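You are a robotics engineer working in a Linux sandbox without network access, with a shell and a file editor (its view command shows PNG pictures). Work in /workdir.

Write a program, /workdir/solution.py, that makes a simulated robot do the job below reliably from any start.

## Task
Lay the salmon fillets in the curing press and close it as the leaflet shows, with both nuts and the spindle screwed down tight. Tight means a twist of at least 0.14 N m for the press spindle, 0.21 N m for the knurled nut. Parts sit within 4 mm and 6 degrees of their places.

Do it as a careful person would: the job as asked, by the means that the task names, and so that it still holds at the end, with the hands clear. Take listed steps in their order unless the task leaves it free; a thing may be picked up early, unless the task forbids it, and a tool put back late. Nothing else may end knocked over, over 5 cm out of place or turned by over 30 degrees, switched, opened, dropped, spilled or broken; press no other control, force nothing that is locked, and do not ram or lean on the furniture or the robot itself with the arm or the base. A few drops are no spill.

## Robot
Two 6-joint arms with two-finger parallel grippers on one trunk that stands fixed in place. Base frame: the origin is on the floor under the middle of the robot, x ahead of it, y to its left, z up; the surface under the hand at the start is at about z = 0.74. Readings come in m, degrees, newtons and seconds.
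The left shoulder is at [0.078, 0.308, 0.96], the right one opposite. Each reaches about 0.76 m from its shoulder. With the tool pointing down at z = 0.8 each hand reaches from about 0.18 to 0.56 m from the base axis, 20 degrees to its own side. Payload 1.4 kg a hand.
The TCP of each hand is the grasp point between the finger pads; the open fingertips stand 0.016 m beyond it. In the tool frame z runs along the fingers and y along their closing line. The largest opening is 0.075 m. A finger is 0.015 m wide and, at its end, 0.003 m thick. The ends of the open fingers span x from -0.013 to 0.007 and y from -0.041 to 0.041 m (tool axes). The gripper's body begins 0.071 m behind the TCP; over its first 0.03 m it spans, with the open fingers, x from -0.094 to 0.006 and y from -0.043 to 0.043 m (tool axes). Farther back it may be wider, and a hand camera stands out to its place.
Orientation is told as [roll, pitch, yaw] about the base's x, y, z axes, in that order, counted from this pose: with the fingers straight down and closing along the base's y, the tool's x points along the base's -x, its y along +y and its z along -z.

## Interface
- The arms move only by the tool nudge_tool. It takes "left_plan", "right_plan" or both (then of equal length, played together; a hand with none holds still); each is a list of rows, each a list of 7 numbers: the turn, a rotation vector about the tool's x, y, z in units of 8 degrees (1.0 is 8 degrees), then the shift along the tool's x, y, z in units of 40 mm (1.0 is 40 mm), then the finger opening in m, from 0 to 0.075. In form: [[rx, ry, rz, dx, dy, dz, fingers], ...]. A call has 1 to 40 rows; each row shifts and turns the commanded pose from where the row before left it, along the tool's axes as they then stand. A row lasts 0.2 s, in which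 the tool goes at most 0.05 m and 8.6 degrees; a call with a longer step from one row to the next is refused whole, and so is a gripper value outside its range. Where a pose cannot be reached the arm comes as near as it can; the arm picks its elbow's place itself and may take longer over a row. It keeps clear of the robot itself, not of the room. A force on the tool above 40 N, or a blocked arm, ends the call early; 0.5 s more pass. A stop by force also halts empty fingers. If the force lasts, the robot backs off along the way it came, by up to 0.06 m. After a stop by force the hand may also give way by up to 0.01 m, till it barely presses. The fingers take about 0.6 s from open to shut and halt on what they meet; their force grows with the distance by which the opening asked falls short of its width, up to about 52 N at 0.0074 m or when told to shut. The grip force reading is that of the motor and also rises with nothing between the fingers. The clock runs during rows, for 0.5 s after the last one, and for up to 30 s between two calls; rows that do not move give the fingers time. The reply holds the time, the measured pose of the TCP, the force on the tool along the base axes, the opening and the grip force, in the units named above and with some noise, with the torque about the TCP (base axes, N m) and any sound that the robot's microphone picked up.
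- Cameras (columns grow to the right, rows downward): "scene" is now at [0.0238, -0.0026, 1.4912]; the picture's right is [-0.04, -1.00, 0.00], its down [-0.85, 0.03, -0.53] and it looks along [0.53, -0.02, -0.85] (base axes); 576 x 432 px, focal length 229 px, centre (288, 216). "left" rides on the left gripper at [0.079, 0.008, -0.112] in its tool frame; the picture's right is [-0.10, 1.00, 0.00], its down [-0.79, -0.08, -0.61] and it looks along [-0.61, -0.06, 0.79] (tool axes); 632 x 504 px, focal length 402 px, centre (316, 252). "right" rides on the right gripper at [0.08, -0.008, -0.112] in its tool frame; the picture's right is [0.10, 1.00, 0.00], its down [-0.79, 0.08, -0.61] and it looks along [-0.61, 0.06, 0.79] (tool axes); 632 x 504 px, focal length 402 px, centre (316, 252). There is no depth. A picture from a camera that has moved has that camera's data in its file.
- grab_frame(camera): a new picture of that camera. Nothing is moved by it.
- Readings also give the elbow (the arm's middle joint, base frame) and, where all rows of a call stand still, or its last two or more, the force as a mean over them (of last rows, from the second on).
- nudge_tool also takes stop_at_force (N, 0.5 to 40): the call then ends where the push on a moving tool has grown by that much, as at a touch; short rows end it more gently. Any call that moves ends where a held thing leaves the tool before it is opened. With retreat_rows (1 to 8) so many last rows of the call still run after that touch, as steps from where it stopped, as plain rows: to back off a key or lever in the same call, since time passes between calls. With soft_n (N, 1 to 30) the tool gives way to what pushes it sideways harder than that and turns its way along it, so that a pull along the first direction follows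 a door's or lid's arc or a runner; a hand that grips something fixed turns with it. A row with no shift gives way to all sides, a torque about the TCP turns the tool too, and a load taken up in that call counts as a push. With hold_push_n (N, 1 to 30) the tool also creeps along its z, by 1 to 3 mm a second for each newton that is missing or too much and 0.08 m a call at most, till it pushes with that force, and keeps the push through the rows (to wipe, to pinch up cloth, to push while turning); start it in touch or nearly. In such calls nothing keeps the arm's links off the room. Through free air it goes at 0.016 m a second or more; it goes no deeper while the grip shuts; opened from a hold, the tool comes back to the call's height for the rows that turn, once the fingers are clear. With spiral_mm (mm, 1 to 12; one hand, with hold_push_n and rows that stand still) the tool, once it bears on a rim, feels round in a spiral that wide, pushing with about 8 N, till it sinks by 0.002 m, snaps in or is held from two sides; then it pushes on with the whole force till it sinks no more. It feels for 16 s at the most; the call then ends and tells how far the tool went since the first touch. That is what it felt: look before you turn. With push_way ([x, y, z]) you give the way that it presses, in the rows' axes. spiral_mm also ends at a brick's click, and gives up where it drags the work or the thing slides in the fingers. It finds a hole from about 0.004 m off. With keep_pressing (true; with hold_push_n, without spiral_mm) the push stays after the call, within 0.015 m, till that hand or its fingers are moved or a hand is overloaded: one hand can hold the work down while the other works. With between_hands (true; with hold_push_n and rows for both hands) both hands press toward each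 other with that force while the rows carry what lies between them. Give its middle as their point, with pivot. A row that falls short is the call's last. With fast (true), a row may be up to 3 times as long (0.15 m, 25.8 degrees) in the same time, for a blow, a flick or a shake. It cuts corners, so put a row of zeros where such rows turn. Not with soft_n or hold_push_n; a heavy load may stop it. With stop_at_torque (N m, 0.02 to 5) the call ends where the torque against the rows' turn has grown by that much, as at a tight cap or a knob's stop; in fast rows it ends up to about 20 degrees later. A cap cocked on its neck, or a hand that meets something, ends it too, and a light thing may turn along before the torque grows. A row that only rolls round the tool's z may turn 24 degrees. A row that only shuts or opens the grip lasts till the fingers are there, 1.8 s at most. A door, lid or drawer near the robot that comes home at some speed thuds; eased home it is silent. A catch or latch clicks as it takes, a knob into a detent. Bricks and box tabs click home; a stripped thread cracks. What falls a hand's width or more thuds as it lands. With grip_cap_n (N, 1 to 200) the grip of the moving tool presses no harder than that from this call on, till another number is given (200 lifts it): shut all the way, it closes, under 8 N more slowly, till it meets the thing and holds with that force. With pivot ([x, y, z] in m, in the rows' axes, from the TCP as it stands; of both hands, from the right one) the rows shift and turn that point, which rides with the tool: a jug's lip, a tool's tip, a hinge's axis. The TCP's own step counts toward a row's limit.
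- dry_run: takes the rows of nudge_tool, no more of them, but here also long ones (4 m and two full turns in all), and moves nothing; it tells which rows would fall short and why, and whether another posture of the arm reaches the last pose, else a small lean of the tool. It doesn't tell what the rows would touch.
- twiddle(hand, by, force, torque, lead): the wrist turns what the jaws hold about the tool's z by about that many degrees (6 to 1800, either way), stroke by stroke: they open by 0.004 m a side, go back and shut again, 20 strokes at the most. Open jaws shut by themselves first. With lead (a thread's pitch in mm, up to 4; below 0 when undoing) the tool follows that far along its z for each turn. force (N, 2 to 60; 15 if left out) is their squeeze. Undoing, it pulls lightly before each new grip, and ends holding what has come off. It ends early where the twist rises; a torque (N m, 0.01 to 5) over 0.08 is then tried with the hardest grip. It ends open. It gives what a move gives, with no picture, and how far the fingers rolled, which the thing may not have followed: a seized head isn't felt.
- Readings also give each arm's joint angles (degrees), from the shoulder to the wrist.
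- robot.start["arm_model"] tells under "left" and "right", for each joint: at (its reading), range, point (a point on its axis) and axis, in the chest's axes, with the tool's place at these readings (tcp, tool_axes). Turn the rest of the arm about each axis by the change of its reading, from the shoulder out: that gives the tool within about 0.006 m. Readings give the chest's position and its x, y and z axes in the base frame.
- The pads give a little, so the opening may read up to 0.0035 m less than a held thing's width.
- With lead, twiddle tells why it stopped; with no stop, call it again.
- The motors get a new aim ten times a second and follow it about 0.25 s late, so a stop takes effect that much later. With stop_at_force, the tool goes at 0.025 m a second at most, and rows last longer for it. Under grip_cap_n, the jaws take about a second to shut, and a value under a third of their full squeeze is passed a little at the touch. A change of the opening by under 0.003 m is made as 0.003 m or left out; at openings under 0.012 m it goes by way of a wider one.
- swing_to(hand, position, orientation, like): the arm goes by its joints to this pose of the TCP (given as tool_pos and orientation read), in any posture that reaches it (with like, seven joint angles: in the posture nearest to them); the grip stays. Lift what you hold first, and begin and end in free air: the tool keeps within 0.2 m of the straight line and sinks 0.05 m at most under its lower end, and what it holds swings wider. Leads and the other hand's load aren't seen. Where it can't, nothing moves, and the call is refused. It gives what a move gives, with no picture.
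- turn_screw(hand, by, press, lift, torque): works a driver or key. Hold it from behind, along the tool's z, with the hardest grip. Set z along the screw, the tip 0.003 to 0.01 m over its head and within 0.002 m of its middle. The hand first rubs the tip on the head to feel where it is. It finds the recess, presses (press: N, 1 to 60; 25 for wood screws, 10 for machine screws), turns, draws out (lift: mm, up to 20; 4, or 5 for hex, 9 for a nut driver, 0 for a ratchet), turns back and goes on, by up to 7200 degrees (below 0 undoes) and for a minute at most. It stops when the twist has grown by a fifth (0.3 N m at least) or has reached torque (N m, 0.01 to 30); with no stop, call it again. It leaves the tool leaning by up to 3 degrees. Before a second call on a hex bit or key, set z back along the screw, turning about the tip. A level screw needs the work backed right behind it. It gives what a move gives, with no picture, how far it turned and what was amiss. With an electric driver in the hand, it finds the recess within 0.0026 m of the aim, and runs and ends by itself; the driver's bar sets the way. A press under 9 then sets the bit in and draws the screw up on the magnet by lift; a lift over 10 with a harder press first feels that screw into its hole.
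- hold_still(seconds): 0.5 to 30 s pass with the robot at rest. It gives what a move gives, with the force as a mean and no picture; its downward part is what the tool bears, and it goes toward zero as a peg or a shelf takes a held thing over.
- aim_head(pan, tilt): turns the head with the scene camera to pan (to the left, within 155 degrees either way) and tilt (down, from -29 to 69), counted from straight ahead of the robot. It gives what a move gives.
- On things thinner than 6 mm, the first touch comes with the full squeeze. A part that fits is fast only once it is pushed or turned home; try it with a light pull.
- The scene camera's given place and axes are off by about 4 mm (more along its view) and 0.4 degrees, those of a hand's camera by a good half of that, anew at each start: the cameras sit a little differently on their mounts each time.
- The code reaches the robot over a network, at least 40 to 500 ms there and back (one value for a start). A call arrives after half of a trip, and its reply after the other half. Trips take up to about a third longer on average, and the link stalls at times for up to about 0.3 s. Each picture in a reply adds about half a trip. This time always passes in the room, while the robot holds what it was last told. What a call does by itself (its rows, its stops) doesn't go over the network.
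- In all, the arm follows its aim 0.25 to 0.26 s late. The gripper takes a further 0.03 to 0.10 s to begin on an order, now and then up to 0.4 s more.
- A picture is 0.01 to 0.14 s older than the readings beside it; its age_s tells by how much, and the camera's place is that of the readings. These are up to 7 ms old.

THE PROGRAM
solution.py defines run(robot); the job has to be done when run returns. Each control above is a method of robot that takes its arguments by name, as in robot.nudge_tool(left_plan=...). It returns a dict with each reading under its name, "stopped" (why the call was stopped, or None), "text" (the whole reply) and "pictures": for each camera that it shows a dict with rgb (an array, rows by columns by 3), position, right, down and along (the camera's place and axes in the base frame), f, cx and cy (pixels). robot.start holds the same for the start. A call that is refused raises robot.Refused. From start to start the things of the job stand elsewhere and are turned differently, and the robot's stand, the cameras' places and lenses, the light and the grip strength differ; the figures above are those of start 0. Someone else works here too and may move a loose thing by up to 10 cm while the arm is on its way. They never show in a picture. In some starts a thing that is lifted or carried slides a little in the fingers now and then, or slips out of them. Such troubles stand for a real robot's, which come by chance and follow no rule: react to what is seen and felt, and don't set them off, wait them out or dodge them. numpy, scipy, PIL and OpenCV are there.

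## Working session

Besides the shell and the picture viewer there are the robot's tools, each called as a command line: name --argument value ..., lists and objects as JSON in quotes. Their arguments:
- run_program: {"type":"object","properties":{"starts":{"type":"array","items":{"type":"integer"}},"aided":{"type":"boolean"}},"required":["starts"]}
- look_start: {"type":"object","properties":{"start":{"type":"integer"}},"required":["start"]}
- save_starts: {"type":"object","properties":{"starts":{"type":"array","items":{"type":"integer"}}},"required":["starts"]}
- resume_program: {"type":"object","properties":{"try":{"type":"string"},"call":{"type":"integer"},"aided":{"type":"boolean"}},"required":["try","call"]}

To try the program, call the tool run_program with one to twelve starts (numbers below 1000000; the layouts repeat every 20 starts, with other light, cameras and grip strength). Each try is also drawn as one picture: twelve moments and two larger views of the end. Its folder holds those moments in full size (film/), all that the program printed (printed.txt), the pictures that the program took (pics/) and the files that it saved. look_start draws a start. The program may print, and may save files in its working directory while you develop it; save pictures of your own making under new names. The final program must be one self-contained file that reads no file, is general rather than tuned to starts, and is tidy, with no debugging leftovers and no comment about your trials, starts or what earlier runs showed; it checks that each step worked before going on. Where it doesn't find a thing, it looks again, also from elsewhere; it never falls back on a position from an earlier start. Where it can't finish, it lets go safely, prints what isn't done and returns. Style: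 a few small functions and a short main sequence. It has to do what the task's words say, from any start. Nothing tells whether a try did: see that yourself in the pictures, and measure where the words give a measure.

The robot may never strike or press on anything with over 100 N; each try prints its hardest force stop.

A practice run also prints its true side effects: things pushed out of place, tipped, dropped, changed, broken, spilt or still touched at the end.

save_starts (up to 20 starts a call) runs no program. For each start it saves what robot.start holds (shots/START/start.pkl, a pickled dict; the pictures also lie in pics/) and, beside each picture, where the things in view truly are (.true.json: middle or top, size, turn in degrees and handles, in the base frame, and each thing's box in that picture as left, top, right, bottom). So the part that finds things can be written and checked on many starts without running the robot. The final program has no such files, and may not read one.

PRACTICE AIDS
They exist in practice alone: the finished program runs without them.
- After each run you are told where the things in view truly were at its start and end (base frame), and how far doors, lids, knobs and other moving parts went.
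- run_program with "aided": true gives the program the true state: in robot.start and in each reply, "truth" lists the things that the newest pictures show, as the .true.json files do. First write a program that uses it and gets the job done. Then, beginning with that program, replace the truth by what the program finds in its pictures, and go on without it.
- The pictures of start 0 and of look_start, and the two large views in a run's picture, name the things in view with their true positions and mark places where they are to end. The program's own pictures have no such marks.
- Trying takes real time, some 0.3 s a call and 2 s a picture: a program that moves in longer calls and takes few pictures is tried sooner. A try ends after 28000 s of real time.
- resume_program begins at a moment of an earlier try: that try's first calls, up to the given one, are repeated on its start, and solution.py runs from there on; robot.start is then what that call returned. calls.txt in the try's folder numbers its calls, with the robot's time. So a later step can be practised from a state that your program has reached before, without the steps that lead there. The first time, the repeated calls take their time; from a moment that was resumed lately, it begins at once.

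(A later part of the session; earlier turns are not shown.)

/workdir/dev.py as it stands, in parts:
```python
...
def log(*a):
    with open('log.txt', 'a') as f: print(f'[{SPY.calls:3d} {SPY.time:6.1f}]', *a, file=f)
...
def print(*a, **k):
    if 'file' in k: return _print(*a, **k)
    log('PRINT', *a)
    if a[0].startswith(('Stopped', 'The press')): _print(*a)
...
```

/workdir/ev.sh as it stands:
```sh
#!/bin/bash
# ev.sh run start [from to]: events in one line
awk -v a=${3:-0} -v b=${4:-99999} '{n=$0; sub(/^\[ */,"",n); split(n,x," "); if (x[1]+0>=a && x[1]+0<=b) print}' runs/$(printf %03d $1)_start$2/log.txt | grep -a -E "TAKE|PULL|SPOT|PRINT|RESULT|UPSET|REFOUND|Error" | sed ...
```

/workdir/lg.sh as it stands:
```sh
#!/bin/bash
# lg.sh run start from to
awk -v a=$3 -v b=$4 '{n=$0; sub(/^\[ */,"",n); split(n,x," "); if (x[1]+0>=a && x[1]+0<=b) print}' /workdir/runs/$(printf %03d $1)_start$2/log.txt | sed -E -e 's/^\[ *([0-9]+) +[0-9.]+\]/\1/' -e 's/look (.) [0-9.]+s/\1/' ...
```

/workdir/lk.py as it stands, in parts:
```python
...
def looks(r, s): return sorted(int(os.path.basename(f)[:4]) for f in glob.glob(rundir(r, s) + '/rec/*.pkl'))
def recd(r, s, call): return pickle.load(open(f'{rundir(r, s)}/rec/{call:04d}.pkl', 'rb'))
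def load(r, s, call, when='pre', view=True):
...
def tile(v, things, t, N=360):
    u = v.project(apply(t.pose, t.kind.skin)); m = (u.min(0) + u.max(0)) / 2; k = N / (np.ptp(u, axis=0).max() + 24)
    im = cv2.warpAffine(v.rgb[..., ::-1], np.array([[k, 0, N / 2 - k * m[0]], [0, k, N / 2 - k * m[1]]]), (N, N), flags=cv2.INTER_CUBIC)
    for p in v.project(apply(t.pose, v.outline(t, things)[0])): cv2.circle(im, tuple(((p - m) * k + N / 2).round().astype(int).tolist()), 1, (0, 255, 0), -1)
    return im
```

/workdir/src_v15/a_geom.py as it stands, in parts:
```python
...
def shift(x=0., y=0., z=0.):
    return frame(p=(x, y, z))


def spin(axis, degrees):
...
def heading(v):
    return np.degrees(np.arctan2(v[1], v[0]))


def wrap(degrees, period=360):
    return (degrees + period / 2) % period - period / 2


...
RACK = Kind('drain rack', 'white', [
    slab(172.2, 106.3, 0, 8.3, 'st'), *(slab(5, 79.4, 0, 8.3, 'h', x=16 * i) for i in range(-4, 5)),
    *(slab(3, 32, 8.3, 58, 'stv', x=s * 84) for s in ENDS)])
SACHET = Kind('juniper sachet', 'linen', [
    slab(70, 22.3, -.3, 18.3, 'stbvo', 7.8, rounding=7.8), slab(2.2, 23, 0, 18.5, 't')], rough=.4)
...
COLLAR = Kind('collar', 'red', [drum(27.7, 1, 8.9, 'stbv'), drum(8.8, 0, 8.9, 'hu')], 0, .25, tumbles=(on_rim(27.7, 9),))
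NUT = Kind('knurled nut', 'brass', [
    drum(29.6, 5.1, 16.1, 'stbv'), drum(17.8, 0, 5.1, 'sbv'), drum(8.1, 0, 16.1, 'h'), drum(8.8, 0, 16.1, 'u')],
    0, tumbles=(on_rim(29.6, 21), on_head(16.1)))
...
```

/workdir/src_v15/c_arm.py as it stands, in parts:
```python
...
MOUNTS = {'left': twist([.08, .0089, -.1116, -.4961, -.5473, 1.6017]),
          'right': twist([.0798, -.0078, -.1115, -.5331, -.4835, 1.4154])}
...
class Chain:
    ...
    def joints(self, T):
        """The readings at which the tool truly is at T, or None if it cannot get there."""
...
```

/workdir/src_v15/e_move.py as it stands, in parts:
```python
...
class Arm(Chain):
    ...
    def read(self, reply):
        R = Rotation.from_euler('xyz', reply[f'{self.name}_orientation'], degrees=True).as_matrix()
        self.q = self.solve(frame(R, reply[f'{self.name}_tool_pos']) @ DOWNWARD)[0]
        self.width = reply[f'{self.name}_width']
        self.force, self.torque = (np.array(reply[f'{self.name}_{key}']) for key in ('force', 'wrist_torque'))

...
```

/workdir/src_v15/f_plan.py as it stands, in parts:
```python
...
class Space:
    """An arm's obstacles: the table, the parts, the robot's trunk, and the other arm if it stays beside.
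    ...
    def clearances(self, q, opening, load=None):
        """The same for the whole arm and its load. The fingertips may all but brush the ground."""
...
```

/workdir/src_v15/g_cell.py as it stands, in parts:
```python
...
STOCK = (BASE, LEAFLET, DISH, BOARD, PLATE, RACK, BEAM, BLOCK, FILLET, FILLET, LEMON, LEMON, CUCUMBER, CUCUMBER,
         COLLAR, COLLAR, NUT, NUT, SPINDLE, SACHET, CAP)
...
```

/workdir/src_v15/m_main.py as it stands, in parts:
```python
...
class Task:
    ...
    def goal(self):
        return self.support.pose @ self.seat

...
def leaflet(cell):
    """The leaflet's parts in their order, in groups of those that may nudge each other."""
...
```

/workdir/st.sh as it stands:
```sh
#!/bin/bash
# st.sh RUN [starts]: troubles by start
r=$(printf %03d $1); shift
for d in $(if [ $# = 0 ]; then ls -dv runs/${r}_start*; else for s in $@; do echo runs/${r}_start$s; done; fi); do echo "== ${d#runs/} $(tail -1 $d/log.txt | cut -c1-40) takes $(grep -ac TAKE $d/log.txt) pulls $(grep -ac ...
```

```bash
cd /workdir && ./lg.sh 45 224 800 875 | cut -c1-200; ./ev.sh 46 224 | cut -c1-170 | head -90
```

```text
800 l w74.9 nut 1.00 err[-0 -0 1] tilt 0/0 inhand [4 -0 21] off [-0.1 -0 -0.3] turn 0.0 lean 0.2
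801 swing 0 -55 at [0.6 0.2 0.8] az 0.5 F [-5.4 -3.5 -0.9] Mz 0.093 (0.08) w27.0 
802 creep [0 0 5] went [0.5 -0.3 1.9] F [-5.4 -3.5 -0.9] -> [10.5 6.8 -0.9]
803 r w27.0 nut 0.94 err[1 1 -1] tilt 0/0 inhand [4.2 -0.1 20.9] off [1.1 -0.7 -2.3] turn -0.3 lean 0.4
804 l w74.9 nut 0.50 err[1 1 -1] tilt 0/0 inhand [4.2 -0.1 21 ] off [1.1 -1 -1.9] turn -0.3 lean 0.2 | low: nut0.5
805 creep [0 0 4] went [0.3 0.3 0.3] F [10.5 6.8 -0.9] -> [6.4 6.1 -4 ]
806 r w27.0 nut 0.94 err[-0 0 -1] tilt 1/0 inhand [4.3 -0.1 20.8] off [0.4 0.1 -1.6] turn -0.3 lean 0.5
807 l w74.9 nut 0.82 err[0 0 0] tilt 0/0 inhand [4.3 -0.1 20.8] off [0.4 -0.2 -0.9] turn -0.2 lean 0.3
808 creep [0 0 -1] went [-0.4 0.1 -1.9] F [6.4 6.1 -4 ] -> [0.1 -0.8 -2 ]
812 view r nut dist 0.22 az -149 el 48 3s
814 r w74.9 nut 0.99 err[1 1 -1] tilt 0/0 off [0.6 -1 -2.1] turn -0.1 lean 0.1
814 SEATED nut [0.6 -1 -2.1] turn -0.1 lean 0.1
815 SNAP 6 knurled nut
816 view l nut dist 0.22 az 151 el 48 1s
818 l w74.9 nut 0.95 err[1 1 0] tilt 0/0
818 TAKE nut [360.7 147.4 740.2] left cost 0.2 w30 lean 0 tilt 10 swing 0 open 52 at [0 0 10]
820 l w51.7 nut 0.98 err[1 1 0] tilt 0/0 | low: rack0.3
822 l w51.7 nut 0.97 err[1 1 0] tilt 0/0 | low: base0.5 rack0.2
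826 l w28.6 nut 0.95 err[0 1 1] tilt 0/0 inhand [1.9 -0 20 ] | low: rack0.4 spindl0.5
829 l w28.6 nut 1.00 err[1 1 -1] tilt 0/0 inhand [2 -0 19.9] off [-5.2 10.8 29.9] turn 0.4 lean 0.2 | low: cap0.5
829 view r nut dist 0.42 az -97 el 21 1s
831 l w28.6 nut 0.98 err[1 1 1] tilt 1/0 inhand [2.1 0 19.8] off [-5.3 11.3 32.4] turn -0.3 lean 1.1
832 r w74.9 nut 0.91 err[0 1 1] tilt 1/0 inhand [2 0 20] off [-5.2 11.6 32.1] turn -0.4 lean 0.9 | low: rack0.2 dish0.5
834 trim [11.7 5.2 -2.1]12.9 -> [1.4 0.3 2.9]2.2 2 calls
835 l w28.6 nut 0.99 err[0 -0 0] tilt 0/0 inhand [2 0 19.9] off [-3.1 3.9 25.4] turn 0.2 lean 0.1 | low: rack0.4
836 r w74.9 nut 0.71 err[0 0 0] tilt 0/0 inhand [1.9 0 20 ] off [-2.9 3.9 25.4] turn 0.2 lean 0.2 | low: base0.4 rack0.1 dish0.4
837 trim [3.9 2.9 4.6]5.5 -> [-1.5 0.7 0.3]1.9 1 calls
838 l w28.6 nut 0.99 err[1 1 -1] tilt 1/1 inhand [1.8 0 20.1] off [-1.2 -1.9 29.2] turn -0.4 lean 1.1 | low: rack0.4 dish0.5
839 r w74.9 nut 0.82 err[1 1 -0] tilt 1/1 inhand [1.9 0 20 ] off [-1.1 -2 29.9] turn -0.4 lean 0.9 | low: rack0.1
840 trim [-2 1.1 0.1]2.5 -> [0.3 0.4 1.5]1.1 1 calls
842 l w28.6 nut 0.99 err[2 -0 -0] tilt 1/0 inhand [1.9 0 20.1] off [0.7 -0.1 2.8] turn 0.2 lean 0.6 | low: rack0.5
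843 r w74.9 nut -1.00 err[2 -0 -0] tilt 1/0 inhand [1.9 0 20.1] off [0.7 -0.1 2.8] turn 0.2 lean 0.6 | low: plate0.4 rack0.1
846 trim [-0.1 -0.7 2.2]1.4 -> [-0 0.4 0.1]0.5 3 calls
847 creep [-0 0.4 -8.9] went [-0.1 0.7 -6.3] F [5 -2 0.5] -> [4.6 -2.1 10.2]
848 l w28.6 nut 0.99 err[0 1 2] tilt 1/1 inhand [1.9 0 20 ] off [1.6 2.1 1.6] turn 0.3 lean 0.8
849 r w74.9 nut 0.91 err[1 0 1] tilt 1/1 inhand [1.7 0 20.2] off [1.5 1.5 1 ] turn 0.3 lean 0.7 | low: plate0.5 rack0.2
850 swing 0 -55 at [3.4 13 0 ] az 0.2 F [1.3 6.8 -0.8] Mz 0.111 (0.03) w28.6 
851 creep [0 0 5] went [0.9 2.2 1.9] F [1.3 6.8 -0.8] -> [9.6 -1.8 -3 ]
852 l w28.6 nut 0.96 err[1 -0 1] tilt 2/0 inhand [1.3 -0 19.9] off [0.2 -0.7 0 ] turn -0.4 lean 2.2 | low: rack0.5
853 r w74.9 nut 0.73 err[2 -0 0] tilt 3/0 inhand [1.3 0 20 ] off [0.2 -1.6 -0.7] turn -0.2 lean 2.5 | low: rack0.2
854 creep [0 0 4] went [0.2 0.3 -0.1] F [9.6 -1.8 -3 ] -> [8.3 -2.6 -3.7]
855 l w28.6 nut 0.97 err[2 -1 2] tilt 2/0 inhand [1.2 -0.1 19.9] off [-0.4 -1 0.9] turn -0.1 lean 1.9
856 r w74.9 nut 0.82 err[2 -1 1] tilt 2/0 inhand [0.9 -0.1 20.3] off [-0.8 -1.2 0.1] turn -0.1 lean 1.7 | low: rack0.0
857 creep [0 0 -1] went [0.5 -0.2 -2.1] F [8.3 -2.6 -3.7] -> [-6.6 3.7 -0.9]
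861 view l nut dist 0.22 az 127 el 42 3s
863 l w74.6 nut 0.94 err[3 -2 -0] tilt 0/0 off [-1.7 -1.5 -1.4] turn -0.1 lean 0.0 | low: rack0.5 spindl0.5
863 SEATED nut [-1.7 -1.5 -1.4] turn -0.1 lean 0.0
864 SNAP 6 knurled nut
864 SEATED nut [0.6 -1 -2.1] turn -0.1 lean 0.1
864 SEATED nut [0.6 -1 -2.1] turn -0.1 lean 0.1
864 view l base dist 0.35 az 138 el 41 2s
866 l w74.6 base 0.88 err[0 -0 -0] tilt 0/0 | low: fillet0.4
866 SWEEP right 10 -140 tilt 30
869 r w43.9 nut 0.97 err[1 -0 -1] tilt 0/0 off [-0.4 -1.1 -1.6] turn -0.1 lean 0.4 | low: fillet0.4
870 trim [3.8 -1.5 2.3]4.4 -> [-0.6 1.4 -0.7]1.9 1 calls
872 r w43.9 nut 0.96 err[1 -0 -0] tilt 0/0 off [-0.4 -0.7 -1.5] turn -0.1 lean 0.4
874 trim [-3.3 1.2 -1.5]3.8 -> [-1.7 -0.3 -0.7]2.0 2 calls
875 r w43.9 nut 0.95 err[1 -0 -0] tilt 0/0 off [-0.3 -0.6 -1.5] turn -0.3 lean 0.4
35 dis l w2 l0 t-0; 74 rac l w32 l0 t30; 94 ! drain rack has shifted in the hand; > 0 3s; 108 rac l w32 l0 t38; 153 fil r w48 l1 t38; 190 fil r w48 l0 t30; 230 sac l w22 
```

```bash
cd /workdir && ./ev.sh 46 224 0 1000; ./ev.sh 45 224 600 800; ./lg.sh 45 224 665 712 | cut -c1-170; ./lg.sh 46 224 74 96 | cut -c1-170
```

```text
35 dis l w2 l0 t-0; 74 rac l w32 l0 t30; 94 ! drain rack has shifted in the hand; > 0 3s; 108 rac l w32 l0 t38; 153 fil r w48 l1 t38; 190 fil r w48 l0 t30; 230 sac l w22 l0 t10; 249 ! juniper sachet has shifted in the hand; > 0 3s; 263 sac l w22 l0 t10; 281 ! juniper sachet has shifted in the hand; > 0 3s; 295 sac l w22 l0 t10; 312 ! juniper sachet has shifted in the hand; > 0 2s; 326 sac r w22 l0 t20; 370 cuc r w42 l0 t30; 409 lem r w42 l0 t20; 454 lem r w42 l13 t30; 500 cuc r w42 l0 t10; 543 pla r w28 l0 t20; 573 pla l w28 l0 t10; 616 cap r w37 l1 t45; 659 PULL bea; 674 bea r w38 l0 t38; 728 col l w28 l0 t30; 752 ! collar has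 shifted in the hand; > 0 12s; 765 col l w28 l0 t30; 783 ! collar has shifted in the hand; > 0 12s; 796 col l w28 l0 t38; 880 ! collar does not go on; > 0 15s; 896 col r w28 l0 t20; 935 col l w28 l0 t20; 979 nut r w30 l0 t20
601 col l w28 l0 t38; 672 ! collar does not go on; > 12 13s; 686 ! collar has moved; 688 col r w28 l0 t20; 735 col l w28 l0 t20; 777 nut r w30 l0 t20
665 r w74.6 collar -1.00 err[-8 8 4] tilt 1/3 inhand [5 0.4 15.6] off [-2.1 -2.5 20.2] turn -0.0 lean 0.6
667 l w25.0 collar 0.75 err[-8 8 4] tilt 0/3 inhand [5 0.4 15.6] off [-1.8 -2.2 20.6] turn 0.0 lean 0.5
668 r w74.6 collar -1.00 err[-8 8 4] tilt 0/3 inhand [5 0.4 15.6] off [-1.8 -2.1 20.6] turn 0.0 lean 0.5 | low: fillet0.5
669 trim [-1.3 0.6 0.4]1.5 -> [-0.4 0.9 0.3]1.0 1 calls
670 creep [-0.4 0.9 -10.7] went [0.8 -1.2 -3.2] F [5.4 -4.7 1 ] -> [-2 2.3 7.9]
671 l w25.0 collar 0.77 err[-8 7 4] tilt 1/3 inhand [5 0.4 15.6] off [-3 -3.2 20.1] turn -0.0 lean 0.6
672 r w74.6 collar 0.70 err[-8 7 4] tilt 1/3 inhand [5 0.4 15.6] off [-2.9 -3.1 20.2] turn -0.0 lean 0.6
672 PRINT collar: the collar does not go on
674 l w25.0 collar 0.76 err[-8 7 4] tilt 1/3 inhand [5 0.4 15.6] off [-3 -3.2 20.2] turn -0.1 lean 0.6 | low: spindl0.5
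674 NOT SEATED collar [-3 -3.2 20.2] turn -0.1 lean 0.6
675 l w25.0 collar 0.75 err[-8 7 4] tilt 1/3 inhand [5 0.4 15.6] off [-2.9 -3.2 20.2] turn -0.1 lean 0.6 | low: spindl0.5
675 SPOT [334.2 53.1 741.8] -42 lean 12 13s
680 l w25.0 collar 0.78 err[-5 8 5] tilt 13/10 inhand [5 0.4 15.6] | low: sachet0.0
684 view l collar dist 0.22 az 103 el 66 2s
686 l w74.9 collar 0.92 err[-1 2 0] tilt 0/0 | low: plate0.5
686 PRINT collar: the collar has moved
686 view l collar dist 0.22 az 103 el 66 2s
688 l w74.9 collar 0.95 err[-1 1 0] tilt 0/0 | low: rack0.4
688 TAKE collar [335.2 48.3 740 ] right cost 1.6 w28 lean 0 tilt 20 swing 0 open 41 at [0 0 5.2]
692 r w41.6 collar 0.79 err[-1 1 0] tilt 0/0 | low: nut0.1
693 trim [-1.8 -1.9 -0.8]2.9 -> [-1.9 -0.9 -1 ]2.3 1 calls
695 r w41.6 collar 0.74 err[-1 1 0] tilt 0/0 | low: dish0.5
697 trim [-2.8 -1 -1.4]3.1 -> [-1.3 0.4 -0.5]1.5 2 calls
701 r w25.0 collar 0.76 err[0 2 -0] tilt 1/0 inhand [3.9 -0 19 ] | low: cucumb0.5 sachet0.5
704 r w25.0 collar 0.71 err[-1 -1 1] tilt 0/1 inhand [3.7 -0 19.3] off [-1.6 0.4 33 ] turn 0.5 lean 0.3
704 view l collar dist 0.41 az 103 el 21 1s
706 r w25.0 collar 0.75 err[-1 -0 -0] tilt 1/1 inhand [3.5 0 19.5] off [-1.5 0.5 31.9] turn -0.3 lean 0.5
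707 l w74.9 collar 0.89 err[-1 -1 0] tilt 1/1 inhand [3.8 -0 19 ] off [-1.7 0.7 32.6] turn -0.3 lean 1.2 | low: plate0.4
709 r w25.0 collar 0.67 err[-1 -0 1] tilt 0/1 inhand [3.9 -0 18.9] off [0.6 -1.8 21.9] turn -0.1 lean 0.3
710 l w74.9 collar 1.00 err[-1 -0 1] tilt 0/1 inhand [3.8 -0 18.9] off [0.6 -1.8 21.9] turn -0.1 lean 0.5 | low: plate0.4
711 trim [-1.8 -0.6 -0.9]2.0 -> [1 0.2 0 ]1.1 1 calls
712 creep [1 0.2 -11 ] went [2.5 -0.1 -6.9] F [7.4 4.8 1.4] -> [0 0.8 0.5]
74 l w74.9 rack 0.99 err[-0 0 -0] tilt 0/0
74 TAKE rack [492 315.5 740.1] left cost 1.7 w32 lean 0 tilt 30 swing 0 open 54 at [84.2 0 45 ]
76 l w54.1 rack 0.85 err[1 1 -0] tilt 0/0
77 trim [5.3 5.7 -1.5]7.9 -> [0 -0.1 -0.1]0.3 1 calls
79 l w54.1 rack 0.74 err[1 1 -0] tilt 0/0
83 l w31.2 rack 0.70 err[1 0 -0] tilt 1/0 inhand [94.4 0.8 3.8]
87 l w31.2 rack 0.75 err[-0 1 0] tilt 1/1 inhand [94.4 0.8 3.8] off [-9.4 19.3 46.3] turn -0.8 lean 0.8
87 view r rack dist 0.47 az -130 el 33 1s
89 l w31.2 rack 0.75 err[0 -0 0] tilt 1/1 inhand [94.4 0.7 3.8] off [-9.5 19.1 46.4] turn -0.8 lean 0.8
90 r w74.9 rack 0.95 err[0 -0 0] tilt 1/1 inhand [94.3 0.7 3.9] off [-9.7 19.1 46.3] turn -0.8 lean 0.7
92 trim [19.3 9.5 0.7]22.5 -> [-0.6 -0.3 1.2]0.9 2 calls
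93 l w31.2 rack 0.75 err[-0 0 0] tilt 0/0 inhand [94.4 0.6 4.1] off [0.2 1.3 46.2] turn -0.1 lean 0.2
94 r w74.9 rack 0.96 err[-0 0 0] tilt 0/0 inhand [94.3 0.6 4.1] off [0.1 1.4 46.2] turn 0.0 lean 0.1
94 PRINT drain rack: the drain rack has shifted in the hand
96 l w31.2 rack 0.74 err[-0 0 0] tilt 0/0 inhand [94.3 0.6 4.1] off [0.2 1.4 46.2] turn 0.0 lean 0.1
96 NOT SEATED rack [0.2 1.4 46.2] turn 0.0 lean 0.1
```

```bash
cd /workdir && sed -n 1,215p src/f_plan*; ./lg.sh 46 237 660 674 | cut -c1-200
```

```text
# ---------------------------------------------------------------- clearance and routes

@functools.cache
def hand_spheres(opening):
    """Spheres on the gripper, in the tool's frame: rows of x, y, z, radius and the clearance wanted."""
    points = [*skin_of(slab(100, 86, -90, -71, '', x=-44).size, .013)]
    for sections in (finger(opening, side) for side in ENDS):
        for a, b, c, d in [*sections, *(sections[1:] + sections[:-1]) / 2]:
            count = 2 + int((a - d)[0] / .009)
            points += [*np.linspace(a, d, count), *np.linspace(b, c, count)]
    spheres = np.vstack([np.c_[points, np.zeros(len(points))],
                         np.linspace([-.044, 0, -.115, .03], [-.044, 0, -.166, .03], 4),
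                         np.linspace([-.015, 0, -.115, .008], [.07, 0, -.112, .008], 8),
                         [[.08, y, -.112, .017] for y in (-.008, .008)], [[-.083, 0, -.098, .015]]])
    return np.c_[spheres, .002 + .045 * np.minimum(norm(spheres[:, :3] - [0, 0, .016], axis=1), .2)]


def spine(links):
    """Points along the middle of the forearm, the wrist and the hand."""
    return np.vstack([apply(links[2], np.linspace([.06, 0, .06], [.22, 0, .06], 6)), apply(links[3], [[0, 0, 0], [0, 0, -.04]]),
                      apply(links[4], [[.03, 0, 0], [.06, 0, 0]]),
                      apply(links[6], [[-.044, 0, -.14], [-.044, 0, -.08], [0, 0, 0], [.05, 0, -.112]])])


class Space:
    """An arm's obstacles: the table, the parts, the robot's trunk, and the other arm if it stays beside.
    One part may be left out, or taken to lie at another pose."""

    def __init__(self, world, arm, without=None, at=None, beside=False):
        bodies = [(thing.kind, thing.pose) for thing in world.things if thing is not without and thing.carrier is not arm]
        bodies += [] if at is None else [(without.kind, at)]
        self.arm, self.bodies = arm, [(kind, T[:3, 3], inv(T)) for kind, T in bodies]
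        self.brush = (without or arm.load).brush if without or arm.load else 0
        self.other = np.vstack([spine(arm.other.links(q)) for q in (arm.other.q, *arm.other.ahead)]) if beside else 9 * UP

    def gaps(self, spheres):
        """The distance to the table and to each near part, as a share of what is wanted.
        A fillet or the rack gives a little to the fingers' flanks."""
        points, radii, wanted = spheres[:, :3], spheres[:, 3], spheres[:, 4]
        low, high = points.min(0), points.max(0)
        gaps = [((points[:, 2] - TABLE - radii) / wanted).min()]
        for kind, centre, back in self.bodies:
            if norm(centre - np.clip(centre, low, high)) < kind.radius + .06:
                local = apply(back, points)
                k = (abs(local - kind.box[0]) - kind.box[1]).max(1) < radii + 3 * wanted
                if k.any():
                    give = .002 * (kind in (FILLET, RACK)) + self.brush * (kind in LAID)
                    give *= np.minimum((points[k, 2] - low[2]) / .012, 1)
                    gaps.append(((kind.distance(local[k]) + give - radii[k]) / wanted[k]).min())
        return np.array(gaps)

    def clearances(self, q, opening, load=None):
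        """The same for the whole arm and its load. The fingertips may all but brush the ground."""
        links = shift(z=.002) @ self.arm.stance() @ self.arm.links(q + self.arm.slack(q))
        hand, middle = hand_spheres(round(opening, 3)), spine(links)
        spheres = [np.c_[apply(links[6], hand[:, :3]), hand[:, 3:]], np.c_[middle[:10], np.tile([.036, .01], (10, 1))]]
        if load:
            skin = apply(load.place, load.kind.skin)
            spheres.append(np.c_[apply(links[6], skin), 0 * skin[:, 0], .004 + .04 * norm(skin, axis=1)])
        apart = norm(middle[:, None] - self.other, axis=-1).min()
        x, y, z = spheres[0][:, :3].T
        trunk = min(np.hypot(x - .06, abs(y) - .3)[z < 1.05].min(initial=1) - .13, x[z < .9].min(initial=1) - .17)
        return np.r_[self.gaps(np.vstack(spheres)), (apart - .13) / .015, trunk / .015]

    def room(self, path, opening, load):
        return min((self.clearances(q, opening, load).min() for q in path), default=9)

    def crowding(self, q, opening):
        """The cost of a posture for its want of room, and for being like one that the arm has failed to reach."""
        gaps, failures = self.clearances(q, opening), sum(abs(q - failed).max() < 10 for failed in self.arm.failed)
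        return (np.maximum(0, 2.5 - gaps) ** 3).sum() / 4 + 3 * failures if gaps.min() > .4 else np.inf

    def open_above(self, T, opening, load):
        path = climb(self.arm, T, max(TABLE + .22, T[2, 3] + .04))
        return path is not None and self.room(path, opening, load) > .45


def strain(q):
    """The cost of a posture near the arm's limits."""
    if q is None:
        return np.inf
    return (max(0, 50 - q[2]) / 25) ** 2 + (q[5] / 120) ** 2 * .3 + (q[5] / 120) ** 8 + ((q[4] - 90) / 80) ** 4 + (q[3] / 90) ** 8


def climb(arm, T, z):
    """Joint angles on the way from T up to the height z. Where the reach ends, the hand tips outward, then draws back."""
    path, give = [], 0
    outward = shift(*T[:3, 3]) @ spin('z', heading(T[:3, 3] - arm.shoulder))
    for rise in np.linspace(0, z - T[2, 3], 2 + int((z - T[2, 3]) / .02))[1:] if z > T[2, 3] else []:
        while True:
            q = arm.joints(outward @ shift(-.005 * max(0, give - 12), 0, rise) @ spin('y', -1.5 * min(give, 12)) @ inv(outward) @ T)
            if q is not None and q[2] > 19 + min(8, 70 * rise):
                break
            if (give := give + 1) > 50:
                return None
        path.append(q)
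    return path


def above(arm, T, height):
    """The pose that the arm comes to when it climbs from T."""
    path = climb(arm, T, T[2, 3] + height)
    if path is None:
        raise Trouble(f'the {arm.name} arm cannot reach that far')
    return arm.true_pose(path[-1]) if path else T


def route(world, arm, goal, opening, margin=1., bend=(0, 0, 0)):
    """The lowest clear way to a pose: the legs up, across and down, each as joint angles and a step.
    On the way across, the shoulder, elbow and wrist may bend aside by some degrees."""
    space, end, best = Space(world, arm, beside=True), arm.joints(goal), (-np.inf, None)
    if end is None:
        raise Trouble(f'the {arm.name} arm cannot reach that far')
    openings = arm.width, max(arm.width, opening), max(arm.width * bool(arm.load), opening)
    up, down = [], []
    for z in TABLE + np.array([0, .09, .13, .17, .21, .25, .29, .33]):
        up, down = climb(arm, arm.tool, z) or up, climb(arm, goal, z) or down
        a, b = [arm.q, *up][-1], [end, *down][-1]
        t = np.linspace(0, 1, 3 + int((abs(b - a).max() + norm(bend)) / 2.5))[:, None]
        across = a + t * (b - a) + np.sin(np.pi * t) * np.r_[0, bend, 0, 0]
        legs = up, list(np.clip(across, *JOINT_RANGE)), [end, *down][-2::-1]
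        rooms = [space.room(leg, width, arm.load) for leg, width in zip(legs, openings)]
        worth = min(rooms[1], 2.5 * rooms[2], 2.5) + min(3 * rooms[0], 1)
        least = min(margin, space.room([a], openings[1], arm.load) - .1)
        if rooms[1] > least and rooms[2] > .4 * margin and worth > best[0] + .05:
            best = worth, [(leg, top * np.clip(room / 2, .4, 1)) for leg, room, top in zip(legs, rooms, (.025, .04, .025))]
        if worth == 3.5:
            break
    if best[1] is None:
        raise Trouble(f'the {arm.name} arm has no clear way')
    return best[1] if best[1][2][0] else best[1][:2]


# ---------------------------------------------------------------- grips

def sites(width, low, high, spots=((0, 0),), turns=(0,), cost=0, swing=0, origin=np.eye(4)):
    """Where a part is gripped (mm): at spots, across a width, with the fingertips down to low and the pads
    touching up to high. At turn 0 the fingers close along y; in a rough grip they may come askew by the swing."""
    return [(cost + (x / 60) ** 2 * (len(spots) > 1), origin @ shift(x / 1000, y / 1000, (low + high) / 2000) @ spin('z', turn),
             width / 1000, (high - low) / 1000, swing) for x, y in spots for turn in turns]


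HOVER = .035
PAD = np.array([(x, 0, z) for z in range(-4, 17, 2) for x in np.linspace(np.interp(-z, -FINGER_Z, FINGER_BACK), 6.8, 5)]) / 1000
TILTS = (-30, -15, 0, 10, 20, 30, 38, 45, 50, 54, 58)
SITES = {
    DISH: sites(2.5, 12, 36, [(x, 57.75) for x in (-30, 0, 30)], (0, 180)) + sites(2.5, 12, 36, [(90.75, 0)], (90, 270), 1),
    RACK: sites(3, 32, 58, [(84.2, 0)], (90, 270)) + sites(32, 32, 58, [(84.2, 0)], (0, 180), 1),
    SACHET: [site for low in (3, 6, 8)
             for site in sites(22, low, 16, [(x, 0) for x in (-12, 0, 12)], cost=(low / 6) ** 2, swing=42)],
    FILLET: [site for x in (0, -8, 8, -12, 12) for low in (4, 8, 12) if abs(x) + low < 22
             for site in sites(48, low, 24, [(x, 0)], cost=(x / 10) ** 2 + low / 16, swing=42)],
    LEMON: sites(41.6, 3, 10), CUCUMBER: sites(41.6, 3, 10), CAP: sites(37, 2, 14),
    PLATE: sites(27.5, 10, 26, turns=range(0, 180, 15)),
    BEAM: sites(38, 2, 20, [(x, 0) for x in (-95, -75, -50, -25, 0, 25, 50, 75, 95)]),
    COLLAR: sites(28, 1.5, 9), NUT: sites(30, 4, 16), SPINDLE: sites(47, 60, 75, turns=(0, 15, 30, 45))}
# The same for parts on their side or head, counted from the ground under them.
SIDE_SITES = {kind: sites(width, low, low + 14, [(0, 0), (4, 0)], (0, 180))
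              for kind, width, low in ((CAP, 37, 11), (COLLAR, 28, 7), (NUT, 30, 8))}
SIDE_SITES.update({SPINDLE: sites(47, 14, 34, [(5, 0)], (0, 180)), FILLET: []})
HEAD_SITES = {CAP: sites(37, 2, 14), NUT: sites(30, 1.5, 11), SPINDLE: sites(11.5, 48, 64, turns=(0, 15, 30, 45))}
# To fetch a spindle that lies far off, its shaft and the faces of its knob will do.
KNOB = LYING @ shift(z=.0666) @ spin('y', -90)
FETCH_SITES = [site for x, low, cost in ((-30, 7, 0), (-40, 5, 1), (-48, 3, 3))
               for site in sites(11.5, low, low + 11, [(x, 0)], (0, 180), cost, 42)]
FETCH_SITES += [site for side in ENDS for y, low in ((14, 6), (9, 11))
                for site in sites(15, low, low + 8, [(0, side * y)], (-90 * side,), 2, 42, KNOB)]


class Grip(collections.namedtuple('Grip', 'cost arm site tool width depth slant final opening', defaults=(0, None, None))):
    """Site and tool count from the thing, final is the tool's pose counted from the seat.
    Fingers that come askew need the slant on top of the width."""

    def fits(self, opening):
        return min(.75 * self.width, self.width - .0014) < opening < self.width + self.slant + .005


@functools.cache
def grip_at(depth, tilt, swing):
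    """The tool's pose in a site's frame, tilted about the closing line, which is level but may be swung."""
    R = spin('z', swing) @ spin('y', -tilt) @ DOWNWARD
    pad = apply(R, PAD)
    middle = pad[pad[:, 2] < pad[:, 2].min() + depth].mean(0)
    return shift(-middle[0], -middle[1], -depth / 2 - pad[:, 2].min()) @ R


def way_down(kind, pose, tool, tips=(0,)):
    """How a thing that is taken from this pose, with the tool's pose counted from it, is best laid on the table:
    how often it then still has to be turned over, its pose there, and that in which it is let go, which may be tipped."""
    rests, hand, turns = (kind.rests[0], *kind.tumbles), hand_spheres(.03), np.array([spin('z', a) for a in range(0, 360, 5)])
    for needed, rest in enumerate(rests[:1 + np.argmin([abs(lean(rest) - lean(pose)) for rest in rests])]):
        ups = (rest @ turns @ tool)[:, 2]
        rest = rest @ turns[np.argmin(abs(ups[:, 1]) + ups[:, 2]) * sideways(rest)]
        for tip in tips:
            T = rest @ tool @ spin('y', tip) @ inv(tool)
            T = shift(*(apply(rest, kind.box[0]) - apply(T, kind.box[0]))[:2], -apply(T, kind.skin)[:, 2].min() * bool(tip)) @ T
            if (apply(T @ tool, hand[:, :3])[:, 2] - hand[:, 3] - .6 * hand[:, 4]).min() > -.002:
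                return needed, rest, T
    return needed, rest, rest


def grips(arms, kind, pose, rough=False):
    """Ways to hold a thing that lies at this pose, cheapest first. Rough ones serve to fetch it or to turn it over.
    A fillet is best held at a slant, which keeps the fingers off the rack's handle."""
    rest, places, tilts, found = kind.rest_like(pose), SITES[kind], TILTS, []
    tumbled, best = lean(rest) > lean(kind.rests[0]) + 1, 48 * (kind is FILLET and not rough)
    if lean(rest):
        places = SIDE_SITES[kind] + FETCH_SITES * (rough and kind is SPINDLE) if sideways(rest) else HEAD_SITES[kind]
        tilts += (62, 65, -38, -42, -45, -50, -58) if tumbled else (62, 65)
    for (cost, site, width, depth, most), tilt, swing in itertools.product(places, tilts, (0, -15, 15, -30, 30, -42, 42)):
        if abs(swing) <= most * rough:
            tool = inv(rest) @ site @ grip_at(depth, tilt, swing)
            cost += ((tilt - best) / 45) ** 2 + (tilt < 0) + (swing / 15) ** 2
660 l w74.6 collar 0.91 err[1 -1 0] tilt 0/0
660 TAKE collar [474.8 180.8 739.9] left cost 2.4 w28 lean 0 tilt 45 swing 0 open 41 at [0 0 5.2]
662 l w40.6 collar 0.93 err[1 -1 0] tilt 0/0
663 trim [0.3 -3.2 1.1]3.3 -> [-2.2 0.1 -1.1]2.4 1 calls
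665 l w40.1 collar 0.70 err[1 -1 0] tilt 0/0
669 trim [3.8 0 -0.1]4.0 -> [2.8 0.2 -0.9]4.0 4 calls
673 l w26.7 collar 0.74 err[-2 3 1] tilt 1/1 inhand [9.7 0.1 14.6]
```

```bash
cd /workdir && ./lg.sh 45 224 601 628 | cut -c1-170; ./lg.sh 46 224 796 822 | cut -c1-170; python3 - <<'EOF'
import numpy as np, glob
A = np.array([[float(x) for x in l.split()[2:]] for f in glob.glob('/workdir/runs/04[56]_start*/lag.txt') for l in open(f)])
free = A[(A[:, 0] == 0) & (A[:, 1] == 3)]; F = np.linalg.norm(free[:, -3:], axis=1)
print(len(F), np.percentile(F, [50, 90, 99, 99.5, 99.9]), np.percentile(free[:, -1], [50, 90, 99, 99.5, 99.9]))
for lo, hi in ((0, 35), (35, 50), (50, 80), (80, 160)):
    k = (free[:, -7] >= lo) & (free[:, -7] < hi); print(lo, hi, k.sum(), np.percentile(F[k], [50, 90, 99]).round(1), np.percentile(free[k, -1], [50, 90, 99]).round(1))
EOF
```

```text
601 l w74.9 collar 0.84 err[-0 -0 0] tilt 0/0
601 TAKE collar [602 240.6 739.8] left cost 0.7 w28 lean 0 tilt 38 swing 0 open 50 at [0 0 5.2]
603 l w49.9 collar 0.72 err[-0 -0 0] tilt 0/0
604 trim [-4.6 -1.4 -2.3]5.0 -> [0.3 -1.3 1.2]1.7 1 calls
606 l w49.9 collar 0.77 err[-0 -0 0] tilt 0/0 | low: base0.4
608 trim [-2.4 -2.3 -3.4]3.8 -> [0.4 -0.8 0.9]1.0 2 calls
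612 l w25.0 collar 0.60 err[-4 -1 1] tilt 1/0 inhand [4.4 0 16.7]
615 l w25.0 collar 0.73 err[-5 4 2] tilt 0/2 inhand [4.3 0.1 16.7] off [-4.1 -0.1 33.1] turn -0.3 lean 0.1
615 view r collar dist 0.41 az -152 el 21 1s
617 l w25.0 collar 0.76 err[-6 5 3] tilt 1/2 inhand [4.4 0.2 16.7] off [-3 1 33.9] turn -0.1 lean 0.8
618 r w74.6 collar 0.42 err[-6 5 3] tilt 1/2 inhand [4.4 0.2 16.7] off [-2.9 1.2 34.2] turn -0.1 lean 0.8 | low: spindl0.4 collar0.4
619 trim [1.2 2.9 -3.2]3.5 -> [1.2 -1.2 1.3]1.9 1 calls
621 l w25.0 collar 0.77 err[-7 6 3] tilt 0/3 inhand [4.4 0.2 16.6] off [-0.3 -1 20.5] turn -0.2 lean 0.4
622 r w74.6 collar 0.26 err[-7 6 3] tilt 0/3 inhand [4.4 0.2 16.6] off [-0.3 -0.9 20.5] turn -0.2 lean 0.4 | low: spindl0.4 collar0.3
623 creep [-0.9 0.3 -10.5] went [1.8 -3.2 -3.5] F [5.3 -6.1 0.7] -> [-1.9 1.3 5.7]
624 l w25.0 collar 0.77 err[-6 5 3] tilt 1/3 inhand [4.4 0.2 16.6] off [-2.6 -4 19.6] turn -0.2 lean 0.6
625 r w74.6 collar 0.50 err[-6 5 3] tilt 1/3 inhand [4.4 0.2 16.6] off [-2.6 -4 19.6] turn -0.2 lean 0.6 | low: spindl0.5 fillet0.4 collar0.5
627 l w25.0 collar 0.75 err[-7 7 4] tilt 0/3 inhand [4.4 0.2 16.6] off [-0.4 -0.4 20 ] turn -0.2 lean 0.1
628 r w74.6 collar -1.00 err[-7 7 4] tilt 0/3 inhand [4.4 0.2 16.6] off [-0.4 -0.4 20 ] turn -0.2 lean 0.1 | low: spindl0.4
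796 l w74.9 collar 0.99 err[-0 0 0] tilt 0/0
796 TAKE collar [325.9 -5.4 740 ] left cost 1.2 w28 lean 0 tilt 38 swing 0 open 41 at [0 0 5.2]
798 l w41.1 collar 0.86 err[0 0 0] tilt 0/0
800 l w40.8 collar 0.86 err[0 0 0] tilt 0/0 | low: plate0.5
804 trim [0.6 -3 0.1]3.3 -> [0.5 -2.1 0.3]2.7 4 calls
808 l w26.3 collar 0.60 err[-2 3 2] tilt 1/1 inhand [6.7 0.1 15.6]
811 l w26.0 collar 0.70 err[-3 2 2] tilt 1/3 inhand [6.8 -0 15.6] off [-2.3 3.9 35.9] turn -0.5 lean 0.9
811 view r collar dist 0.34 az -117 el 21 1s
813 l w26.0 collar 0.75 err[-3 2 2] tilt 1/3 inhand [6.8 -0.1 15.7] off [-2.2 4.1 36.1] turn -0.4 lean 1.0
814 r w74.6 collar -1.00 err[-3 2 2] tilt 1/3 inhand [6.8 -0.1 15.7] off [-2.1 4.1 36.1] turn -0.4 lean 1.0 | low: cucumb0.3
815 trim [4.2 2.1 -5.1]5.5 -> [1.2 0.9 -1.9]1.9 1 calls
816 l w26.0 collar 0.72 err[-3 1 2] tilt 1/3 inhand [6.8 -0.1 15.7] off [-2.9 2.4 33.3] turn -0.4 lean 0.8
817 r w74.6 collar -1.00 err[-4 2 2] tilt 1/3 inhand [6.8 -0.1 15.7] off [-2.1 3.6 33.2] turn -0.3 lean 0.9 | low: fillet0.5 cucumb0.4
818 trim [3.6 2.1 -2.2]4.4 -> [0.8 0.8 -1.8]1.5 1 calls
820 l w26.0 collar 0.65 err[-3 2 2] tilt 1/2 inhand [6.7 -0.1 15.8] off [-1.9 -0.7 23.5] turn -0.1 lean 0.8
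821 r w74.6 collar -1.00 err[-4 2 2] tilt 1/2 inhand [6.7 -0.1 15.8] off [-1.8 -0.5 23.5] turn -0.1 lean 0.8 | low: fillet0.5 cucumb0.4
822 trim [-0.5 1.8 -2.5]2.4 -> [-0.7 0.9 -1.5]1.4 1 calls
11477 [ 4.19880936  8.99121767 11.06648864 11.72975698 22.88821208] [-0.3     2.1     3.824   6.262  18.8524]
0 35 216 [ 7.6 10.6 11.4] [-0.1  2.2  4.6]
35 50 2095 [ 7.2 10.3 11.6] [-0.7  1.7  4. ]
50 80 4447 [ 5.9  8.8 10.2] [-0.7  1.6  3. ]
80 160 4719 [3.2 5.6 8. ] [0.3 2.4 5.8]
```

```bash
cd /workdir && grep -n "COLLAR\|^NUT\|^CAP" src/a_geom.py; cat > w4.py <<'EOF'
from lk import *
np.set_printoptions(precision=1, suppress=True, linewidth=200)
ims = []
for r, s, c in [(45,224,612),(46,224,808),(46,237,673)]:
    cell, arm, v, R = load(r, s, c)
    w = cell.world; t = arm.load
    print(r, s, c, 'pre', t.place[:3, 3] * 1000, np.sqrt(np.diag(w.belief.cov)[t.at]) * [1000,1000,1000,57,57,57], 'mount', (arm.mount - MOUNTS[arm.name])[:3, 3] * 1000)
    a = tile(v, w.things, t)
    load(r, s, c, 'post', False); print('post', t.place[:3, 3] * 1000)
    ims.append(np.vstack([a, tile(v, w.things, t)]))
cv2.imwrite('pics/a.png', np.hstack(ims))
# all collar and nut lifts: the first look's step along the ray
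for r in (45, 46):
  for d in sorted(glob.glob(f'runs/{r:03d}_start*')):
    s = int(d.split('start')[1]); was = None; out = []
    for c in looks(r, s)[12:]:
        R = recd(r, s, c); k = int(R['arm'] == 'right'); l = R['pre']['arms'][k]['load']
        if l is not None and was is None and STOCK[l] in (COLLAR, NUT):
            a, b = R['pre']['things'][l][0], R['post']['things'][l][0]; ray = a[:3, 3] - MOUNTS['left'][:3, 3]; ray /= norm(ray)
            out.append(f"{STOCK[l].name[0]}{R['arm'][0]} t{np.degrees(np.arccos(-a[2,2])):.0f} {1000 * (b - a)[:3, 3] @ ray:.1f}")
        was = l if l is not None else R['pre']['arms'][1 - k]['load']
    print(r, s, ' | '.join(out))
EOF
python3 w4.py
```

```text
257:CAP = Kind('thrust cap', 'steel', [drum(37.3, .2, 14.1, 'stbv'), drum(31.6, .2, 8.4, 'u')], 0,
261:COLLAR = Kind('collar', 'red', [drum(27.7, 1, 8.9, 'stbv'), drum(8.8, 0, 8.9, 'hu')], 0, .25, tumbles=(on_rim(27.7, 9),))
262:NUT = Kind('knurled nut', 'brass', [
274:FITTED, LAID = (CAP, BEAM, COLLAR, NUT, SPINDLE), (RACK, PLATE, *SOFT)
45 224 612 pre [ 5.6 -0.  17.6] [1.3 0.6 1.2 0.8 2.2 0.8] mount [ 0.7 -0.4 -1.3]
post [ 4.4  0.  16.7]
46 224 808 pre [ 8.6 -0.  17.1] [1.2 0.8 1.2 1.3 1.9 0.8] mount [ 0.7 -0.4 -1.3]
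post [ 6.7  0.1 15.6]
46 237 673 pre [11.   0.  15.8] [1.3 1.3 1.7 1.9 1.9 1. ] mount [-1.6 -1.   4.2]
post [ 9.7  0.1 14.6]
45 200 cl t29 0.5 | cl t30 0.7 | kr t20 -0.3 | kl t10 -0.2
45 218 cr t30 -0.0 | cl t17 3.7 | kr t10 -0.0 | kl t10 -0.2
45 219 cr t10 0.4 | cl t20 0.5 | kr t45 1.3 | kl t20 -0.3
45 221 cl t30 0.5 | cl t20 0.5 | kr t20 0.0 | kl t10 -0.1
45 222 cl t45 -0.4 | cr t10 0.5 | cl t20 0.6 | kr t10 -0.2 | kl t20 0.3
45 224 cl t38 -0.1 | cr t20 0.6 | cl t20 0.4 | kr t20 0.4 | kl t10 -0.2
45 225 cl t19 0.6 | cl t30 0.5 | kr t30 -0.4 | kl t10 -0.2
45 226 cl t38 0.2 | cl t20 0.5 | kr t29 0.6 | kl t20 0.0
45 227 cl t30 0.6 | cl t10 0.4 | kr t20 -0.2 | kr t10 -0.3
45 228 cl t29 0.5 | cl t30 0.7 | kr t30 -0.0 | kl t10 -0.4 | kl t20 -0.1
45 230 
45 233 cl t30 0.5 | cl t10 0.3 | kr t19 -0.2 | kr t30 0.5 | kl t11 -0.8
46 224 cl t30 0.5 | cl t30 0.5 | cl t37 -0.4 | cr t20 0.6 | cl t20 0.6 | kr t20 0.0 | kl t10 -0.2
46 229 cl t30 0.5 | cl t10 0.3 | kr t20 -0.3 | kl t10 -0.5
46 231 cl t45 0.5 | cr t10 0.3 | cl t20 0.5 | kr t10 -0.1 | kl t54 0.3 | kl t126 0.0 | kl t90 0.2
46 232 cl t38 0.3 | cl t30 0.5 | kr t30 0.4 | kl t20 0.1
46 234 cl t38 0.4 | cl t10 0.3 | kr t39 -0.3 | kl t10 -0.2
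46 235 cl t38 0.1 | cl t10 0.4 | kr t10 -0.1 | kl t20 0.0
46 236 cl t30 0.4 | cl t11 0.4 | kr t20 -0.3 | kl t10 -0.2
46 237 cl t45 -0.4 | cl t44 0.6 | cl t30 0.3 | kr t10 -0.2 | kl t20 0.2
46 239 cr t9 0.6 | cl t19 0.5 | kr t45 0.5 | kl t20 -0.1
46 240 cl t30 0.6 | cl t20 0.5 | kr t20 -0.1 | kl t20 -0.1
46 243 cl t38 0.3 | cl t38 0.1 | kr t30 -0.4 | kl t20 -0.3
46 250 cl t30 0.1 | cl t10 0.5 | kr t20 0.1 | kl t10 -0.3
```

View /workdir/pics/a.png

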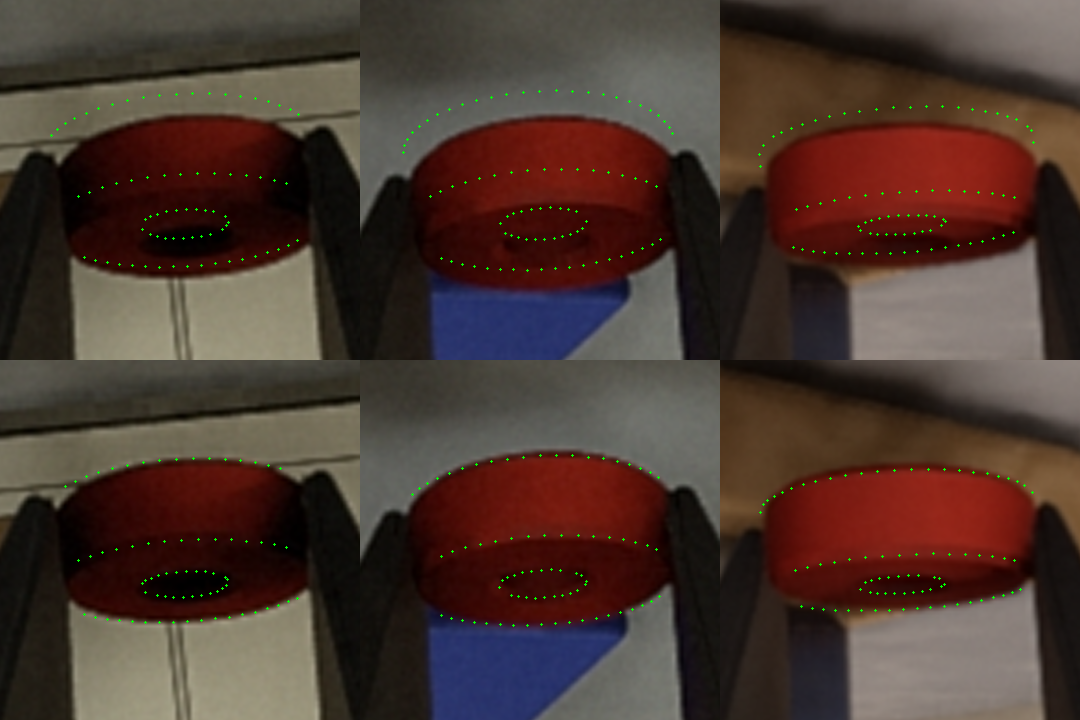

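```bash
cd /workdir && cat > w5.py <<'EOF'
from lk import *
import re
np.set_printoptions(precision=2, suppress=True, linewidth=200)
for d in sorted(glob.glob('runs/046_start*')):
    s = int(d.split('start')[1]); L = open(d + '/log.txt').read().split('\n')
    for l in L:
        if 'has shifted in the hand' in l:
            c = int(l[1:].split()[0]); cell, arm, _, R = load(46, s, c, 'post', False); arm = arm if arm.load else arm.other; t = arm.load
            task = min([k for g in leaflet(cell) for k in g if k.kind is t.kind], key=lambda k: norm((k.goal() - t.pose)[:3, 3]))
            off = inv(task.goal()) @ t.pose; turn = spin('z', heading(off[:3, 0]) - (wrap(heading(off[:3, 0]), t.kind.period) if t.kind.period else 0))
            q = arm.joints(shift(z=.002) @ task.goal() @ turn @ inv(t.place)); w = {SACHET: .022, COLLAR: .028, RACK: .032}.get(t.kind, arm.width)
            sp = Space(cell.world, arm); res = []
            for b in list(sp.bodies):
                sp.bodies = [b]; g = sp.clearances(q, w).min() if q is not None else -9
                if g < .6: res.append((b[0].name, round(g, 2)))
            print(s, c, t.kind.name, t.place[:3, 3] * 1000, res[:3])
EOF
python3 w5.py; ./st.sh 46 | cut -c1-330
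```

```text
224 94 drain rack [94.32  0.57  4.13] [('press base', np.float64(0.22))]
== 046_start224 [2455 4532.7] END cpu 827 takes 36 pulls 1
 94: drain rack has shifted in the hand; 249: juniper sachet has shifted in the hand x3; 752: collar has shifted in the hand x2; 880: collar does not go on; 1477: press spindle does not go on x9; 1859: press spindle has moved;
== 046_start229 [1664 3405.9] END cpu 541 takes 23 pulls 1
 1014: press spindle has moved x3; 1185: press spindle does not go on x4;
== 046_start231 [980 2185.8] END cpu 606 takes 21 pulls 1
 626: collar has moved; 658: left arm cannot reach that far; 760: right arm was stopped: stopped in row 5 (right hand): the held thing left the tool; the com; 847: left arm was stopped: stopped in row 8 (left hand): the held thing left the tool; the comma; 853: knurled nut is not where it was x8; 861: knurled nut has moved x26;
== 046_start232 [1335 2673.5] END cpu 485 takes 20 pulls 2
 249: right arm was stopped: stopped in row 7 (right hand): the held thing left the tool; the com; 640: press beam has moved;
== 046_start234 [1267 2392.9] END cpu 417 takes 23 pulls 1
 45: left arm was stopped: stopped in row 7 (left hand): the held thing left the tool; the comman; 421: right arm was stopped: stopped in row 7 (right hand): the held thing left the tool; the com; 476: right arm was stopped: stopped in row 3 (right hand): the held thing left the tool; the com; 1085: press spindle has moved;
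== 046_start235 [1280 2624.8] END cpu 409 takes 21 pulls 0
 87: left arm was stopped: stopped in row 6 (left hand): the held thing left the tool; the comman; 229: right arm was stopped: stopped in row 7 (right hand): the held thing left the tool; the com;
== 046_start236 [1179 2443.9] END cpu 391 takes 19 pulls 1
== 046_start237 [1268 2357.4] END cpu 519 takes 21 pulls 2
 134: drain rack does not go down; 338: right arm was stopped: stopped in row 7 (right hand): the held thing left the tool; the com; 751: collar does not go on; 771: left arm was stopped: stopped in row 3 (left hand): the force on the tool passed its limit; 1193: press spindle has moved x2; 1201: press spindle is out of reach x3
== 046_start239 [1220 2443.9] END cpu 389 takes 19 pulls 2
 251: cucumber slice has moved; 528: left arm was stopped: stopped in row 4 (left hand): the held thing left the tool; the comma;
== 046_start240 [1211 2344.1] END cpu 372 takes 18 pulls 2
 543: press beam has moved;
== 046_start243 [1539 3074.6] END cpu 671 takes 28 pulls 4
 210: right arm was stopped: stopped in row 4 (right hand): the held thing left the tool; the com; 221: salmon fillet has moved x2; [230: 522.1] PRINT salmon fillet: there is no room at the salmon fillet; 685: thrust cap has moved; [693: 1447.5] PRINT thrust cap: there is no room at the thrust cap; [705: 1466.9] PRINT thrust cap
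== 046_start250 [1266 2821.2] END cpu 399 takes 19 pulls 2
 175: right arm was stopped: stopped in row 4 (right hand): the held thing left the tool; the com; 542: press beam has moved; 1076: right arm was stopped: stopped in row 5 (right hand): the held thing left the tool; the co;Traceback (most recent call last):
  File "/workdir/w5.py", line 8, in <module>
    c = int(l[1:].split()[0]); cell, arm, _, R = load(46, s, c, 'post', False); arm = arm if arm.load else arm.other; t = arm.load
                                                 ~~~~^^^^^^^^^^^^^^^^^^^^^^^^^
  File "/workdir/lk.py", line 16, in load
    R = recd(r, s, call); st = R[when]; cell = _CELL; w = cell.world
  File "/workdir/lk.py", line 14, in recd
    def recd(r, s, call): return pickle.load(open(f'{rundir(r, s)}/rec/{call:04d}.pkl', 'rb'))
                                             ~~~~^^^^^^^^^^^^^^^^^^^^^^^^^^^^^^^^^^^^^^^^^^^^
FileNotFoundError: [Errno 2] No such file or directory: '/workdir/runs/046_start224/rec/0249.pkl'
```

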